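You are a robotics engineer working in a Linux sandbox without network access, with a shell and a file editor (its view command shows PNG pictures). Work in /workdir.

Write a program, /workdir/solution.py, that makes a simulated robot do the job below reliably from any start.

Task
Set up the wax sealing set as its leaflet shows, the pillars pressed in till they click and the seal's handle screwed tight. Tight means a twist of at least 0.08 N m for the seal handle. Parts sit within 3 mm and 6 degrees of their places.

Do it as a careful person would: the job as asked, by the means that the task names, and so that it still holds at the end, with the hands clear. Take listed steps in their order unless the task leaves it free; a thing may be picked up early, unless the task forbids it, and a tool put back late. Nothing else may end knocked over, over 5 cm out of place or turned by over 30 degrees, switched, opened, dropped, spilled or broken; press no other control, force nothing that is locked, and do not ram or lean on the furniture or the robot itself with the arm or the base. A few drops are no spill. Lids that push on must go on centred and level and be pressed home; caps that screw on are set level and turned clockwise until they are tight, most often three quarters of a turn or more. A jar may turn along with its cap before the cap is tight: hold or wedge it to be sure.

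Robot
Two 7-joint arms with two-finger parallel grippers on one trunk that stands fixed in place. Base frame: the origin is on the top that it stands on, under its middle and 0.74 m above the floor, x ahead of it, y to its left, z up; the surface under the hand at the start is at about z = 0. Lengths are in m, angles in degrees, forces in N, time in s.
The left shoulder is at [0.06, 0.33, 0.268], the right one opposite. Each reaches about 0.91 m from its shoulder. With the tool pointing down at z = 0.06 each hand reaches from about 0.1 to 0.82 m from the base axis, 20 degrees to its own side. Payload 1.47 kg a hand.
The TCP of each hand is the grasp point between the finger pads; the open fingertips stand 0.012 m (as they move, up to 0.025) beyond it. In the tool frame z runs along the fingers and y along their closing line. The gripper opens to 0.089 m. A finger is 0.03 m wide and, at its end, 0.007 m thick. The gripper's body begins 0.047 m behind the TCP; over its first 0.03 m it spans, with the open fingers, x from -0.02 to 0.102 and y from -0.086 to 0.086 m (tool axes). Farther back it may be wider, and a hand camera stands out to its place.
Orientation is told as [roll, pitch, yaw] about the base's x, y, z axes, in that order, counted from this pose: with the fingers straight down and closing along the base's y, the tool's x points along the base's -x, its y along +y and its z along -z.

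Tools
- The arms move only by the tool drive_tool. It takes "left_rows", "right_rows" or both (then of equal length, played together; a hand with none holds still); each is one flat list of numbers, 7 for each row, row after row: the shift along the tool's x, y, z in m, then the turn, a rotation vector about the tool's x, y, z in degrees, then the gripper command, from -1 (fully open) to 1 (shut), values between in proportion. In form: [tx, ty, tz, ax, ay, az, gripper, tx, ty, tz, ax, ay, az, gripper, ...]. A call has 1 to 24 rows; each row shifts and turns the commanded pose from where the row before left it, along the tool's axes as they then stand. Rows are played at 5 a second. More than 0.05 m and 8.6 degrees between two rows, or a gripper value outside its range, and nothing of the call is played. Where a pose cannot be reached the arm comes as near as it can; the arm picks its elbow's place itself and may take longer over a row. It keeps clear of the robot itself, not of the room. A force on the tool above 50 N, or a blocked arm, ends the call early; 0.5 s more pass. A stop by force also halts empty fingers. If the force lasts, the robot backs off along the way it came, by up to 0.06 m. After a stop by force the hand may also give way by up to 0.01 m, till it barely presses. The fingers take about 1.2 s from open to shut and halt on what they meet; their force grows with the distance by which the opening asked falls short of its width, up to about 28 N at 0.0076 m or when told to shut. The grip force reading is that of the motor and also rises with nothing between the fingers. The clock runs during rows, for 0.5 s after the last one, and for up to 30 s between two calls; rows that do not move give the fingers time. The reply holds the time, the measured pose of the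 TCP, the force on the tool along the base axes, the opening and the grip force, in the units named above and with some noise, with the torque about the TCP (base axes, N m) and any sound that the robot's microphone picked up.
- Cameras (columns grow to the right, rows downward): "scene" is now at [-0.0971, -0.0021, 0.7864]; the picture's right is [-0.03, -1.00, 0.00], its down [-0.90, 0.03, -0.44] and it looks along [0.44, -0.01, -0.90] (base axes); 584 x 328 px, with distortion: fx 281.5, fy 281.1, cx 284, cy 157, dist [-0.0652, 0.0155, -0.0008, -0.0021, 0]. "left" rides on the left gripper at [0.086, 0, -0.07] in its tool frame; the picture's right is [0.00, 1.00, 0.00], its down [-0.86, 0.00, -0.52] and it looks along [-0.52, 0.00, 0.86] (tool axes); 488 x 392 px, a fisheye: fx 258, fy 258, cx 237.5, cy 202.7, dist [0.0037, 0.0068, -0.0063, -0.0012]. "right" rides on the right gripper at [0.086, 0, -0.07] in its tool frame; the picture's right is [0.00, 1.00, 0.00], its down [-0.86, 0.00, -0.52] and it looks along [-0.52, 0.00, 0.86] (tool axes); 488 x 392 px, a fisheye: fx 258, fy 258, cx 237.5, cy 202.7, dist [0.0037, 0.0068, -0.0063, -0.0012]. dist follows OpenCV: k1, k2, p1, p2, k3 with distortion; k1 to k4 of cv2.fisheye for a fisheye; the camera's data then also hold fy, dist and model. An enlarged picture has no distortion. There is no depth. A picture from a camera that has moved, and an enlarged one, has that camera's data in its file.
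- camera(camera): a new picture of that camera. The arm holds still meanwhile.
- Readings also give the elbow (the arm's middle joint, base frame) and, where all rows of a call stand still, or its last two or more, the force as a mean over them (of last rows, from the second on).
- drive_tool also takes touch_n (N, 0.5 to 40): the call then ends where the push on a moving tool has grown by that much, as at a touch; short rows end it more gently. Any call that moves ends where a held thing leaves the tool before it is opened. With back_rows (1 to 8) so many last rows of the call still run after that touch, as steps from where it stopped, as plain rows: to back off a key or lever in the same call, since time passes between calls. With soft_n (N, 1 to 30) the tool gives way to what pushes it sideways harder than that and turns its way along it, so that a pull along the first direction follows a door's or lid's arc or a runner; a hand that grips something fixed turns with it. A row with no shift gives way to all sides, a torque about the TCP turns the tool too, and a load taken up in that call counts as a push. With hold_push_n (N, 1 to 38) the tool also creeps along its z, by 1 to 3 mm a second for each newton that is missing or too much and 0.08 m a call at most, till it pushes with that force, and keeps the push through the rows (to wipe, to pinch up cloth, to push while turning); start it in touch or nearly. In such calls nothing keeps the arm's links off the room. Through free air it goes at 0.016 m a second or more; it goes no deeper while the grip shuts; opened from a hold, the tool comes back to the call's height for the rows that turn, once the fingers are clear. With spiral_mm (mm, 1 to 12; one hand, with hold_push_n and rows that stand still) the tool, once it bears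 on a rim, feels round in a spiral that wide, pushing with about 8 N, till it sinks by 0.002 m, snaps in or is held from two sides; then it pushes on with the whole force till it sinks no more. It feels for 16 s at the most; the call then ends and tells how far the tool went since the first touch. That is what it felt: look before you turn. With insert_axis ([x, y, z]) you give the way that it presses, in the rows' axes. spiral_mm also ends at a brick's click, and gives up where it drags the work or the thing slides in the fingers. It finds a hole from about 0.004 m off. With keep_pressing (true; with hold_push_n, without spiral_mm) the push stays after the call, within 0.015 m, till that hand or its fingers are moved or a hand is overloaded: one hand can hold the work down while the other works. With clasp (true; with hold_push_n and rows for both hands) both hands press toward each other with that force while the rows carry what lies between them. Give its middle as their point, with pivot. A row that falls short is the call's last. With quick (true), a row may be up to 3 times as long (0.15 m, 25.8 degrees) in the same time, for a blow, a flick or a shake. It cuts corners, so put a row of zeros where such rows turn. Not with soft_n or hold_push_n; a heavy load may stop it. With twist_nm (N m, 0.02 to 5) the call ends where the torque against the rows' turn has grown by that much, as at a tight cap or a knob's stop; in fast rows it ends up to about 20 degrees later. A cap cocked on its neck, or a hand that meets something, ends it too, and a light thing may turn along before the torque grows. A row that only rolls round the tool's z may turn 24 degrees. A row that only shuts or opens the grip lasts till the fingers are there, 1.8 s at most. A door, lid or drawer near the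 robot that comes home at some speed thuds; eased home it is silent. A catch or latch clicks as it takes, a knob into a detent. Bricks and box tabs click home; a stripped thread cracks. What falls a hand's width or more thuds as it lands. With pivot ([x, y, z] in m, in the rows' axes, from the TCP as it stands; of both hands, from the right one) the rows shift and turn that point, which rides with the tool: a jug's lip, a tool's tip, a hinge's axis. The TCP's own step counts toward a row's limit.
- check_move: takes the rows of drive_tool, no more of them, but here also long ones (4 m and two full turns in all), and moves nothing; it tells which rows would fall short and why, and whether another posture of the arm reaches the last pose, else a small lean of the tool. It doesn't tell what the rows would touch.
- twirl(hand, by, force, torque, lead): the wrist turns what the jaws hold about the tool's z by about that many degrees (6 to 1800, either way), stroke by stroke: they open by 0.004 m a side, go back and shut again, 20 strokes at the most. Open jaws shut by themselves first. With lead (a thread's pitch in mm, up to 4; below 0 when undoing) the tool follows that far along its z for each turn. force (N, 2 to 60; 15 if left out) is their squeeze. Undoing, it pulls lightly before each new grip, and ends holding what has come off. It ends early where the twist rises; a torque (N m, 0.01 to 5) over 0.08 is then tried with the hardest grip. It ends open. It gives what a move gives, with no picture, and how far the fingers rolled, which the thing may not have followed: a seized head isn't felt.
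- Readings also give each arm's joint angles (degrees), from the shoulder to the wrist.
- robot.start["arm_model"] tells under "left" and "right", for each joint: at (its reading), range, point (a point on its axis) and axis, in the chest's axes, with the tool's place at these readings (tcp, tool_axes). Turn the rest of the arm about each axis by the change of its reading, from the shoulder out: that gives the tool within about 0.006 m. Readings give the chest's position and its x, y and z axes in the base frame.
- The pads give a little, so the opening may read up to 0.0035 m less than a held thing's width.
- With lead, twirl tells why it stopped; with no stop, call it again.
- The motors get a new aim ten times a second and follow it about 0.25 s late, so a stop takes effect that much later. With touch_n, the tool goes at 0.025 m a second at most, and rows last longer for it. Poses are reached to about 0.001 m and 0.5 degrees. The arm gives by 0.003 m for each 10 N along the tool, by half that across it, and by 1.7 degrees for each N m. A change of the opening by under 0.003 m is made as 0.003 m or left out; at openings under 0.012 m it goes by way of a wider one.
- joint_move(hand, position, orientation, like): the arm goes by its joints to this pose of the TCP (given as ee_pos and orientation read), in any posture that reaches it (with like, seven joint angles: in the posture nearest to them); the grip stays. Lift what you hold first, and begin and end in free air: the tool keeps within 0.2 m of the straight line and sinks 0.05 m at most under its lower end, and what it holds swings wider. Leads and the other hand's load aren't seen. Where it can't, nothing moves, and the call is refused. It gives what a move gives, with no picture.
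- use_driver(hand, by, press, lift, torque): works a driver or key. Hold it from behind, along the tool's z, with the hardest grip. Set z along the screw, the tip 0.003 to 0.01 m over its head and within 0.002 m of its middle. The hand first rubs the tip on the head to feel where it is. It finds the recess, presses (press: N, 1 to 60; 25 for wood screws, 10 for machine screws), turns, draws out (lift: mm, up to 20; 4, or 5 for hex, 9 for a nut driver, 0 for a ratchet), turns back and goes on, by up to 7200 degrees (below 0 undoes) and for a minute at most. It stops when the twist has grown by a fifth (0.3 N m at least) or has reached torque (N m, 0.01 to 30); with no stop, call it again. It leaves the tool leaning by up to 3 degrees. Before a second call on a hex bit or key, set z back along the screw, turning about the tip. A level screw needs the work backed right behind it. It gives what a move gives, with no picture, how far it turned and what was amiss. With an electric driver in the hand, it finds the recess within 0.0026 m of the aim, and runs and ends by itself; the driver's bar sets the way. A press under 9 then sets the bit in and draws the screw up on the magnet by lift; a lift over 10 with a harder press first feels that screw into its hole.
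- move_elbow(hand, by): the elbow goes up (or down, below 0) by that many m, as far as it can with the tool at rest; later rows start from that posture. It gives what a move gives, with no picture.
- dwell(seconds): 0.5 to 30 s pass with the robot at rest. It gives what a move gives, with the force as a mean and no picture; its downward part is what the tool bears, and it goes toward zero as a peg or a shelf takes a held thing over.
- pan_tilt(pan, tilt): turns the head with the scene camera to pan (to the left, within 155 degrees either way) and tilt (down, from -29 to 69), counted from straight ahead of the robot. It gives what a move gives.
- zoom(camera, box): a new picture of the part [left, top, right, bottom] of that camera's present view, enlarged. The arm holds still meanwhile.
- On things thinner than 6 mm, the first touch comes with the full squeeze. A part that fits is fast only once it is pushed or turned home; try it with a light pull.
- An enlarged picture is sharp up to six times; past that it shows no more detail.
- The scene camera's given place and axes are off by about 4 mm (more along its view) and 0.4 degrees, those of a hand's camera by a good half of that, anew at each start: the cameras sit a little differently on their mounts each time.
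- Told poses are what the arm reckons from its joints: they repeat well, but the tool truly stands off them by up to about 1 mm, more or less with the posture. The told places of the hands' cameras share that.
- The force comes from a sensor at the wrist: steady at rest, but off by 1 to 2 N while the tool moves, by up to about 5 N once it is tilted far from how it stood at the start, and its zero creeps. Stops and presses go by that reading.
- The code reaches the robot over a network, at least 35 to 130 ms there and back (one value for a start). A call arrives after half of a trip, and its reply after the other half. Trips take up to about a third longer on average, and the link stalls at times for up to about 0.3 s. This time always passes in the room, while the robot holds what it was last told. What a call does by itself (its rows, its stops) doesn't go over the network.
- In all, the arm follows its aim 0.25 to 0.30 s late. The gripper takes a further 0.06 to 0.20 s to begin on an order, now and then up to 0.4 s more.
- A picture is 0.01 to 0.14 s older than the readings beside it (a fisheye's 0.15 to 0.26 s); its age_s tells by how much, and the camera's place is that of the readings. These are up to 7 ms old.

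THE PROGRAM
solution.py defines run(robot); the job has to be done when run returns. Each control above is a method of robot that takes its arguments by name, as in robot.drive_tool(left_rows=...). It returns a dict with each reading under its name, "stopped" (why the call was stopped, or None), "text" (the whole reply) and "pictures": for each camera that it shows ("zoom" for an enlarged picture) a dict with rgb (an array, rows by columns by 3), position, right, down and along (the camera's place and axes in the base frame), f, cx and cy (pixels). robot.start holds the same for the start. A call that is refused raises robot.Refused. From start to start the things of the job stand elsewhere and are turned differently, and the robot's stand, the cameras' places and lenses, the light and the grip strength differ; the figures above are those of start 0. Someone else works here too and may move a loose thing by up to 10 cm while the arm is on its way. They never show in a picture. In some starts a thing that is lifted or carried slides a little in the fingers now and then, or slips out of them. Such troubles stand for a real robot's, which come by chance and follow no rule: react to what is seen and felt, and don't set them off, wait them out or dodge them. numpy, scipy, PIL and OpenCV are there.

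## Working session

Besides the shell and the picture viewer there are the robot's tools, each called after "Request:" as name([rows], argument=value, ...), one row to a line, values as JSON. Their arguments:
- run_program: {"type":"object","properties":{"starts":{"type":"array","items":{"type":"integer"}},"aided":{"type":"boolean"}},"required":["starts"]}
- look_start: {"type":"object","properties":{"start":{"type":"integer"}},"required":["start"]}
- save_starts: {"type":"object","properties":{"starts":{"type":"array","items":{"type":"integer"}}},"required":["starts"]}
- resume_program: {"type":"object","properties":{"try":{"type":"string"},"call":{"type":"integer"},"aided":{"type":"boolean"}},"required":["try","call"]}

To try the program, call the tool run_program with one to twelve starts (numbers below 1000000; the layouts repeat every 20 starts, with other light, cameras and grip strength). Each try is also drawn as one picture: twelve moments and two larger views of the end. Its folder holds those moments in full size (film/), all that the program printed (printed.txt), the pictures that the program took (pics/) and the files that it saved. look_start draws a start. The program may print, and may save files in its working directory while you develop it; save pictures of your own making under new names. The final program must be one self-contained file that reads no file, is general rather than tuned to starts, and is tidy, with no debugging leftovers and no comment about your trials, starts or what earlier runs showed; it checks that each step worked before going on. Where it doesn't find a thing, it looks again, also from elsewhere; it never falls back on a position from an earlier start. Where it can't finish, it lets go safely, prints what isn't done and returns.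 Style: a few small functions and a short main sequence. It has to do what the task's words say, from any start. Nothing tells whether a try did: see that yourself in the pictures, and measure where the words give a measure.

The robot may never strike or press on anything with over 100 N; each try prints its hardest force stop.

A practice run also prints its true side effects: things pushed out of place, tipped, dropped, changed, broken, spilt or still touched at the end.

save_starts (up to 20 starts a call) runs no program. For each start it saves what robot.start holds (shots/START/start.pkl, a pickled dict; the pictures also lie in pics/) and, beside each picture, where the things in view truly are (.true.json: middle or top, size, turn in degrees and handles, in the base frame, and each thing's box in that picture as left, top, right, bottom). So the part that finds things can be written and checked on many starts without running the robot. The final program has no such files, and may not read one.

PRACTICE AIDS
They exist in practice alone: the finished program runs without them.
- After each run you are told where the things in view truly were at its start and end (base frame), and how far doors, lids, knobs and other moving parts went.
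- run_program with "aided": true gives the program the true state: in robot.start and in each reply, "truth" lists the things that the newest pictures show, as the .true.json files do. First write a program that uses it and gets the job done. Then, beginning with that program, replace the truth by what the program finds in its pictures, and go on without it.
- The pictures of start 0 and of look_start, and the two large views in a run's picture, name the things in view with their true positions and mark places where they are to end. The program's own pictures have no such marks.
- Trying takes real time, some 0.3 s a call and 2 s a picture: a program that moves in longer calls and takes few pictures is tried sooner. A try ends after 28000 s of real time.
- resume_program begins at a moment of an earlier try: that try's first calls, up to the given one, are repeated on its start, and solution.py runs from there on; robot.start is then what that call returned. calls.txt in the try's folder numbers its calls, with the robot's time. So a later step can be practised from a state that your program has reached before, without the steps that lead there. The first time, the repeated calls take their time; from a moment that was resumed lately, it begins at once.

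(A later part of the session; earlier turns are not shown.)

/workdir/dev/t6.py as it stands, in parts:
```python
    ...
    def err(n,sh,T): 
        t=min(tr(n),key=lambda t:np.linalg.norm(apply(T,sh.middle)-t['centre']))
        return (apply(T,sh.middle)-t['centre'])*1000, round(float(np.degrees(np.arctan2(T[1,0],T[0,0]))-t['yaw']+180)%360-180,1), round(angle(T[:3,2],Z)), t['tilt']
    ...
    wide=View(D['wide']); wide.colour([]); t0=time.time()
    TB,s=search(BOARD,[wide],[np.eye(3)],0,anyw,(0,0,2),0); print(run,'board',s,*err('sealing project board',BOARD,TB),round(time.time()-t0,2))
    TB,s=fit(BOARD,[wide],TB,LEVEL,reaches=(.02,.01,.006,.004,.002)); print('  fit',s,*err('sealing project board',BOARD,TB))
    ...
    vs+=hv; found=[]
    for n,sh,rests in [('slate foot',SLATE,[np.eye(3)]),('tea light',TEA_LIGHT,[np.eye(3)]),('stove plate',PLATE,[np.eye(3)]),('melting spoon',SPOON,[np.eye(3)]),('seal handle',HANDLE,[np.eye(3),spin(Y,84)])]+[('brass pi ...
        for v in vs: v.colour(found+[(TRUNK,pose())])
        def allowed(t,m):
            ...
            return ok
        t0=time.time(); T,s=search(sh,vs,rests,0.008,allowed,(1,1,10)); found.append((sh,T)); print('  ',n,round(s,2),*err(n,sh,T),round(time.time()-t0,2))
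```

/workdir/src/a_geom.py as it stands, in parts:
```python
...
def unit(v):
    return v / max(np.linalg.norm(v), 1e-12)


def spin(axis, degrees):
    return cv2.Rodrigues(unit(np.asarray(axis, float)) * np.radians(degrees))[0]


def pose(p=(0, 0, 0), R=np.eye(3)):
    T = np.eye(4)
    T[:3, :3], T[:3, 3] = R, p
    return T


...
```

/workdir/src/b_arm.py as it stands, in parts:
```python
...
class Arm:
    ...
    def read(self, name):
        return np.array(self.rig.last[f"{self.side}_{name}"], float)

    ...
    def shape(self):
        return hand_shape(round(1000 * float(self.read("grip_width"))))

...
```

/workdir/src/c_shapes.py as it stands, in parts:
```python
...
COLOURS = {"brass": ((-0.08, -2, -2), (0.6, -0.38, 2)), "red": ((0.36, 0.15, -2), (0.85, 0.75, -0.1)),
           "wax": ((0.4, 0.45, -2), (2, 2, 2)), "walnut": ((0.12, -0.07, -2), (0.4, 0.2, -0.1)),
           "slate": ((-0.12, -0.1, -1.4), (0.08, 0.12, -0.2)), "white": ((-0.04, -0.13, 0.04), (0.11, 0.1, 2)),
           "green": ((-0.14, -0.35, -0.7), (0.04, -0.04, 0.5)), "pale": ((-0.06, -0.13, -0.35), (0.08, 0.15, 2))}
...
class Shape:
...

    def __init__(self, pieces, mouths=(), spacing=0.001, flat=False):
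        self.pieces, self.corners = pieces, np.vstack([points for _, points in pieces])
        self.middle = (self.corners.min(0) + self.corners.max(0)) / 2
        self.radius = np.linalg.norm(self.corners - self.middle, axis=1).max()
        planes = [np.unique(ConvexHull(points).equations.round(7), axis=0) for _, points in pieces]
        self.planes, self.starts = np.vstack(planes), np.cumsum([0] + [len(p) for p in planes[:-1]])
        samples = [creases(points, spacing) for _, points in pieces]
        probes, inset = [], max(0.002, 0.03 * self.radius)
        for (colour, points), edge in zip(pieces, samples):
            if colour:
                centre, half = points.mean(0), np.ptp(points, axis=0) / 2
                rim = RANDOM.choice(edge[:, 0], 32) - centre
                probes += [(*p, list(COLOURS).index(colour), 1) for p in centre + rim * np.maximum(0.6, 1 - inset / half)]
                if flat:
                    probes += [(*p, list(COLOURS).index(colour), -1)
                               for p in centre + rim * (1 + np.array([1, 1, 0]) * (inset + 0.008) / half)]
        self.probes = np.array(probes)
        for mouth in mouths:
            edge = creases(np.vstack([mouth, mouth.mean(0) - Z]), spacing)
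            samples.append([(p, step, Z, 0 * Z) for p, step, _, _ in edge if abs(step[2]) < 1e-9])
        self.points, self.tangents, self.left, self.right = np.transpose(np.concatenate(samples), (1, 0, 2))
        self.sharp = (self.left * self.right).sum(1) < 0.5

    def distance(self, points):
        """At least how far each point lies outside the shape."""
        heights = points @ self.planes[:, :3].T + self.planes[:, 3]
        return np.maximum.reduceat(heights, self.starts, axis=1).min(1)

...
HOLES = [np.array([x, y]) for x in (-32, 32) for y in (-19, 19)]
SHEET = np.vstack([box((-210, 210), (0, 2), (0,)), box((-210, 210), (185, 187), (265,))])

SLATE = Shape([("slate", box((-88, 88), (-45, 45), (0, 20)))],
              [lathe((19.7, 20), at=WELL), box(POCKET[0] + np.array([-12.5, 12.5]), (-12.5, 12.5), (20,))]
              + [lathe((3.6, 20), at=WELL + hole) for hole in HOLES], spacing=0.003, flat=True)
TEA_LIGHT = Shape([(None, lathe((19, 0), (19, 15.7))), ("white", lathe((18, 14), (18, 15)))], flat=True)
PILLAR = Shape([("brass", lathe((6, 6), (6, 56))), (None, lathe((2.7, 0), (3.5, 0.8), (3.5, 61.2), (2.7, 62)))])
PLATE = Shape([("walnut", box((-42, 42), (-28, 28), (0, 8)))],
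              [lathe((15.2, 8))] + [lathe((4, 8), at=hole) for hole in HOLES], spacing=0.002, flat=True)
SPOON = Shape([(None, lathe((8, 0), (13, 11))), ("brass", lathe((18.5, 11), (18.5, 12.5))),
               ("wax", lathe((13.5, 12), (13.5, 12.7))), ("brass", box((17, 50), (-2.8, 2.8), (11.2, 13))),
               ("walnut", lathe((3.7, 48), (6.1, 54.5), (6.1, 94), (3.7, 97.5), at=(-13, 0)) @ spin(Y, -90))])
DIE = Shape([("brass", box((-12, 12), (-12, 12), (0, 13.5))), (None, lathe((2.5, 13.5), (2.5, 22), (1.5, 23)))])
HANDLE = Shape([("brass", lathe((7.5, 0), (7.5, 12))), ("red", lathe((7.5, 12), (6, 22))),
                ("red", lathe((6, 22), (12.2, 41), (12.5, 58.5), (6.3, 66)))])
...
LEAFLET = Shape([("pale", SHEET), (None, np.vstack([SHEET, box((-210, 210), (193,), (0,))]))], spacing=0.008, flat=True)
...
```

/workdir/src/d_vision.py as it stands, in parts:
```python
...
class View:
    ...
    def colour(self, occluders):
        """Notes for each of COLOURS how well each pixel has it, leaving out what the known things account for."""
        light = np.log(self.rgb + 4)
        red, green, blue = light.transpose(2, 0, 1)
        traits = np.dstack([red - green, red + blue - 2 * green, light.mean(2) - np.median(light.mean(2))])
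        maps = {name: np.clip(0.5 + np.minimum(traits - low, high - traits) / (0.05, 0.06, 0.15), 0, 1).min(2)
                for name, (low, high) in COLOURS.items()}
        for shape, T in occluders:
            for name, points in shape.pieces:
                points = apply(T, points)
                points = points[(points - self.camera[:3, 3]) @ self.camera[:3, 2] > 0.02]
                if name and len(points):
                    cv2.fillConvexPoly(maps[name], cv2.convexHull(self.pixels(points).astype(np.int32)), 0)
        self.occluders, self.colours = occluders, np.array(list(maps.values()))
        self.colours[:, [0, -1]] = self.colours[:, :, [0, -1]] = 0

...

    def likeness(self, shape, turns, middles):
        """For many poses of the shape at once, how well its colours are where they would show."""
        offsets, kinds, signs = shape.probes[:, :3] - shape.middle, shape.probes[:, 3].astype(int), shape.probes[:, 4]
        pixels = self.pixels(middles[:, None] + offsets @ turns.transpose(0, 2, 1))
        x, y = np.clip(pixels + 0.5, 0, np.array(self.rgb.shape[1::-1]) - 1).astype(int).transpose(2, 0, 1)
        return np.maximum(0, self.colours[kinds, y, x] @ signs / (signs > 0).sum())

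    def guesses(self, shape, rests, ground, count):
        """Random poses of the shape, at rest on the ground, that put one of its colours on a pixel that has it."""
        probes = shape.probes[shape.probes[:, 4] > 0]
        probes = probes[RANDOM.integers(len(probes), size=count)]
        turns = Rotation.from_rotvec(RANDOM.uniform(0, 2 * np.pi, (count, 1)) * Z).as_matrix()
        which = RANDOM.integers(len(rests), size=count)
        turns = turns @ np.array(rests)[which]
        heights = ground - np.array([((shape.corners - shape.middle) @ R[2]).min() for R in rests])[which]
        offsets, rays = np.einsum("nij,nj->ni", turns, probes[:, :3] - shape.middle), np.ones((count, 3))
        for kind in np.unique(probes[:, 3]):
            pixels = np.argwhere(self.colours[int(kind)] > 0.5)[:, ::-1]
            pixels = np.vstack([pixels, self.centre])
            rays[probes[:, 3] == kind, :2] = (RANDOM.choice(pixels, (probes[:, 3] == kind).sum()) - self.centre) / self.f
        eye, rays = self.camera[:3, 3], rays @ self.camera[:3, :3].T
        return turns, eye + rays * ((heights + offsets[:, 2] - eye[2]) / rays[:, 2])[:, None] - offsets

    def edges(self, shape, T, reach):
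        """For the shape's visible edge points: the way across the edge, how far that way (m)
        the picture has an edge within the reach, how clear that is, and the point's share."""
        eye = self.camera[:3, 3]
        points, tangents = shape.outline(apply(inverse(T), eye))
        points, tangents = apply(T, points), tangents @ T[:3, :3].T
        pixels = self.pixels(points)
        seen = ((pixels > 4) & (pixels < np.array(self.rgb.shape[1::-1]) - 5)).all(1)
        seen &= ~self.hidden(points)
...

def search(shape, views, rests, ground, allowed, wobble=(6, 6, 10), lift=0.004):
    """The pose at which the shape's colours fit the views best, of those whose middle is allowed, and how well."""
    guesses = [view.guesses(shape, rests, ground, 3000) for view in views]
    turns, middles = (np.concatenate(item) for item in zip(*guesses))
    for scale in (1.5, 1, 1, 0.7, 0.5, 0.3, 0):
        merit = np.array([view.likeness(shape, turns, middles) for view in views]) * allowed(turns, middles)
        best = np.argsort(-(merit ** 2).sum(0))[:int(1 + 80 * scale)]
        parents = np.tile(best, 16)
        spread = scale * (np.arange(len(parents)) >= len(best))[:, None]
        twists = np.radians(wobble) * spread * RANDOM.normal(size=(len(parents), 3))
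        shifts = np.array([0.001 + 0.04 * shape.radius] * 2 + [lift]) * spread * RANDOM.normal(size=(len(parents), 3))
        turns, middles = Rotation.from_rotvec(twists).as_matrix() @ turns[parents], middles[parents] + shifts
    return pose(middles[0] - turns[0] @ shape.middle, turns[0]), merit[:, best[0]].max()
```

```bash
cd /workdir && python3 - <<'E'
s=open('/workdir/src/c_shapes.py').read()
a=s.index('        probes, inset = []'); b=s.index('        for mouth in mouths')
s=s[:a]+'''        inside, around, inset = [], [], max(0.0015, 0.03 * self.radius)
        for (colour, points), edges in zip(pieces, samples):
            for p, _, left, right in RANDOM.choice(edges, 32 if colour else 0):
                centre, half, out = points.mean(0), np.ptp(points, axis=0) / 2, unit(left + right)
                inside.append((*centre + (p - centre) * np.maximum(0.6, 1 - inset / half), list(COLOURS).index(colour)))
                if self.distance((p + 4 * inset * out)[None])[0] > 1.5 * inset:
                    around.append((*p + 4 * inset * out, inside[-1][3], *out))
        self.inside, self.around = np.array(inside), np.array(around)
'''+s[b:]
s=s.replace(', flat=False','').replace(', flat=True','').replace('(185, 187)','(143, 145)')
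open('/workdir/src/c_shapes.py','w').write(s)
s=open('/workdir/src/d_vision.py').read()
a=s.index('    def likeness'); b=s.index('    def edges')
s=s[:a]+'''    def likeness(self, shape, turns, middles):
        """For many poses of the shape at once, how well its colours show within its outline and end there."""
        def lookup(probes):
            pixels = self.pixels(middles[:, None] + (probes[:, :3] - shape.middle) @ turns.transpose(0, 2, 1))
            x, y = np.clip(pixels + 0.5, 0, np.array(self.rgb.shape[1::-1]) - 1).astype(int).transpose(2, 0, 1)
            return self.colours[probes[:, 3].astype(int), y, x]
        sight = np.einsum("nij,ni->nj", turns, middles - self.camera[:3, 3])
        edge_on = (1 - (sight @ shape.around[:, 4:].T) ** 2 / (sight ** 2).sum(1, keepdims=True)) ** 3
        return np.maximum(0, lookup(shape.inside).mean(1) - (lookup(shape.around) * edge_on).sum(1) / edge_on.sum(1))

    def guesses(self, shape, rests, count):
        """Random poses like one of the rests, each of which puts one of the shape's colours on a pixel that has it."""
        probes, rests = RANDOM.choice(shape.inside, count), RANDOM.choice(rests, count)
        turns = Rotation.from_rotvec(RANDOM.uniform(0, 2 * np.pi, (count, 1)) * Z).as_matrix() @ rests[:, :3, :3]
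        heights = (rests[:, 2, :3] * probes[:, :3]).sum(1) + rests[:, 2, 3]
        rays = np.ones((count, 3))
        for kind in np.unique(probes[:, 3]):
            pixels = np.vstack([np.argwhere(self.colours[int(kind)] > 0.5)[:, ::-1], self.centre])
            rays[probes[:, 3] == kind, :2] = (RANDOM.choice(pixels, (probes[:, 3] == kind).sum()) - self.centre) / self.f
        eye, rays = self.camera[:3, 3], rays @ self.camera[:3, :3].T
        hits = eye + rays * ((heights - eye[2]) / rays[:, 2])[:, None]
        return turns, hits - np.einsum("nij,nj->ni", turns, probes[:, :3] - shape.middle)

'''+s[b:]
s=s.replace("def search(shape, views, rests, ground, allowed, wobble=(6, 6, 10), lift=0.004):","def search(shape, views, rests, allowed, wobble, lift):").replace("rests, ground, 3000","rests, 4000").replace("(merit ** 2)","(merit ** 3)")
s=s.replace('''                if name and len(points):
                    cv2.fillConvexPoly(maps[name], cv2''','''                for hidden in (COLOURS if name == "pale" else [name]) if name and len(points) else ():
                    cv2.fillConvexPoly(maps[hidden], cv2''')
open('/workdir/src/d_vision.py','w').write(s)
s=open('/workdir/dev/t6.py').read()
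s=s.replace("[np.eye(3)],0,","[pose()],").replace("0.008,allowed,(1,1,10))","allowed,(1,1,10),.002)").replace("v.colour(found+[","v.colour(found+[(LEAFLET,TL),")
a=s.index("    for n,sh,rests in"); b=s.index("\n",a)
s=s[:a]+"""    U=pose(.008*Z)
    for n,sh,rests in [('slate foot',SLATE,[U]),('tea light',TEA_LIGHT,[U]),('stove plate',PLATE,[pose(.016*Z)]),('melting spoon',SPOON,[U]),('seal handle',HANDLE,[U,pose(.015*Z,spin(Y,83))]),('seal die',DIE,[U])]+[('brass pillar',PILLAR,[pose(.015*Z),pose(.014*Z,spin(Y,90))])]*5+[('seal die',DIE,[U]),('tea light',TEA_LIGHT,[U]),('seal handle',HANDLE,[U,pose(.015*Z,spin(Y,83))]),('melting spoon',SPOON,[U]),('stove plate',PLATE,[U])]:"""+s[b:]
s=s.replace("print('  ',n,round(s,2),*err(n,sh,T),round(time.time()-t0,2))","print('  ',n[-7:],round(s,2),err(n,sh,T)[0].round(),end=';')")
s=s.replace("print(run,'board'","print('\\n',run,'board'")
open('/workdir/dev/t6.py','w').write(s)
E
OMP_NUM_THREADS=1 python3 dev/t6.py 017_start9 017_start12 017_start16 | grep -v "^{"
```

```text
 017_start9 board 0.992723476499988 [-5.33  4.55 -8.  ] -0.8 0 0 0.04
  fit 0.13647195115493588 [-8.25 -3.67 -8.05] -0.1 0 0
  leaflet 0.8514524387836712 [ 8.9  -6.96 -0.5 ] -10.0 0 0
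  fit 0.4583234053368139 [-7.5  -3.9  -0.48] 0.1 0 0
  fit hands 0.21549742204381403 [ 0.61 -3.62 -8.19] 0.2 0 0
  scene 0.426437293795355
   te foot 0.99 [-0. -3.  2.];   a light 1.0 [ 0. -3.  1.];   e plate 0.99 [ 0. -4. -1.];   g spoon 0.83 [ 3.  1. -5.];    handle 0.84 [ 0. -0.  3.];   eal die 0.89 [ 2. -4. -3.];    pillar 0.96 [-0. -3.  2.];    pillar 0.96 [ 1. -4. -0.];    pillar 0.92 [-4. -4.  1.];    pillar 0.96 [-1. -4.  1.];    pillar 0.28 [13. -0. -4.];   eal die 0.43 [ 4.  1. -2.];   a light 0.77 [  54. -161.    2.];    handle 0.23 [129. 200.  32.];   g spoon 0.15 [-80.  17.   5.];   e plate 0.41 [  42. -615.  -15.];
 017_start12 board 1.0 [ 5.26  8.01 -8.  ] -0.4 0 0 0.03
  fit 0.25015350030048134 [ 1.88  8.16 -8.1 ] 0.1 0 0
  leaflet 0.7588083068196445 [35.08  6.78 -0.5 ] -13.9 0 0
  fit 0.04973181214252257 [31.19  7.87 -0.49] -12.6 0 0
  fit hands 0.23444852139500974 [ 1.36  0.81 -8.11] 0.4 0 0
  scene 0.4969086767380256
   te foot 1.0 [1. 0. 4.];   a light 1.0 [-1.  2.  4.];   e plate 0.97 [-1.  1.  0.];   g spoon 0.94 [ 2.  2. -1.];    handle 0.93 [ 2. -1.  0.];   eal die 0.97 [-3.  2. -2.];    pillar 0.97 [-0.  1.  2.];    pillar 0.93 [-1.  1. -2.];    pillar 0.93 [-0.  2.  2.];    pillar 0.93 [ 1.  1. -2.];    pillar 0.38 [  16. -340.   -3.];   eal die 0.3 [ 70. 152.   3.];   a light 0.82 [-248. -550.   11.];    handle 0.29 [141.  16.  14.];   g spoon 0.19 [-86.  24.  -6.];   e plate 0.39 [ -65. -394.  -12.];
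 017_start16 board 0.902403796208341 [ 7.06 13.45 -8.  ] -0.2 0 0 0.03
  fit 0.3500807836402353 [ 6.63  6.41 -8.06] -0.5 0 0
  leaflet 0.828524725036322 [45.19 14.95 -0.5 ] -4.4 0 0
  fit 0.04777049651829331 [39.03 16.59 -0.5 ] -9.2 0 0
  fit hands 0.3339941983867117 [-0.74  0.32 -7.85] -0.4 0 0
  scene 0.410975139782465
   te foot 1.0 [-1.  5.  4.];   a light 0.98 [ 1.  3. -1.];   e plate 1.0 [-1.  0.  0.];   g spoon 0.86 [-1.  4. -1.];    handle 0.93 [-2.  2. -4.];   eal die 1.0 [ 0.  4. -0.];    pillar 0.95 [1. 1. 1.];    pillar 0.96 [-3. -1. -4.];    pillar 0.94 [-2.  4. -1.];    pillar 0.95 [ 0. -0. -2.];    pillar 0.45 [ 1. -7. -2.];   eal die 0.56 [162. 489.   1.];   a light 0.83 [  69. -307.    2.];    handle 0.34 [-56.  91.  18.];   g spoon 0.21 [-8.  3. -1.];   e plate 0.37 [ 195. -113.  -11.];
```

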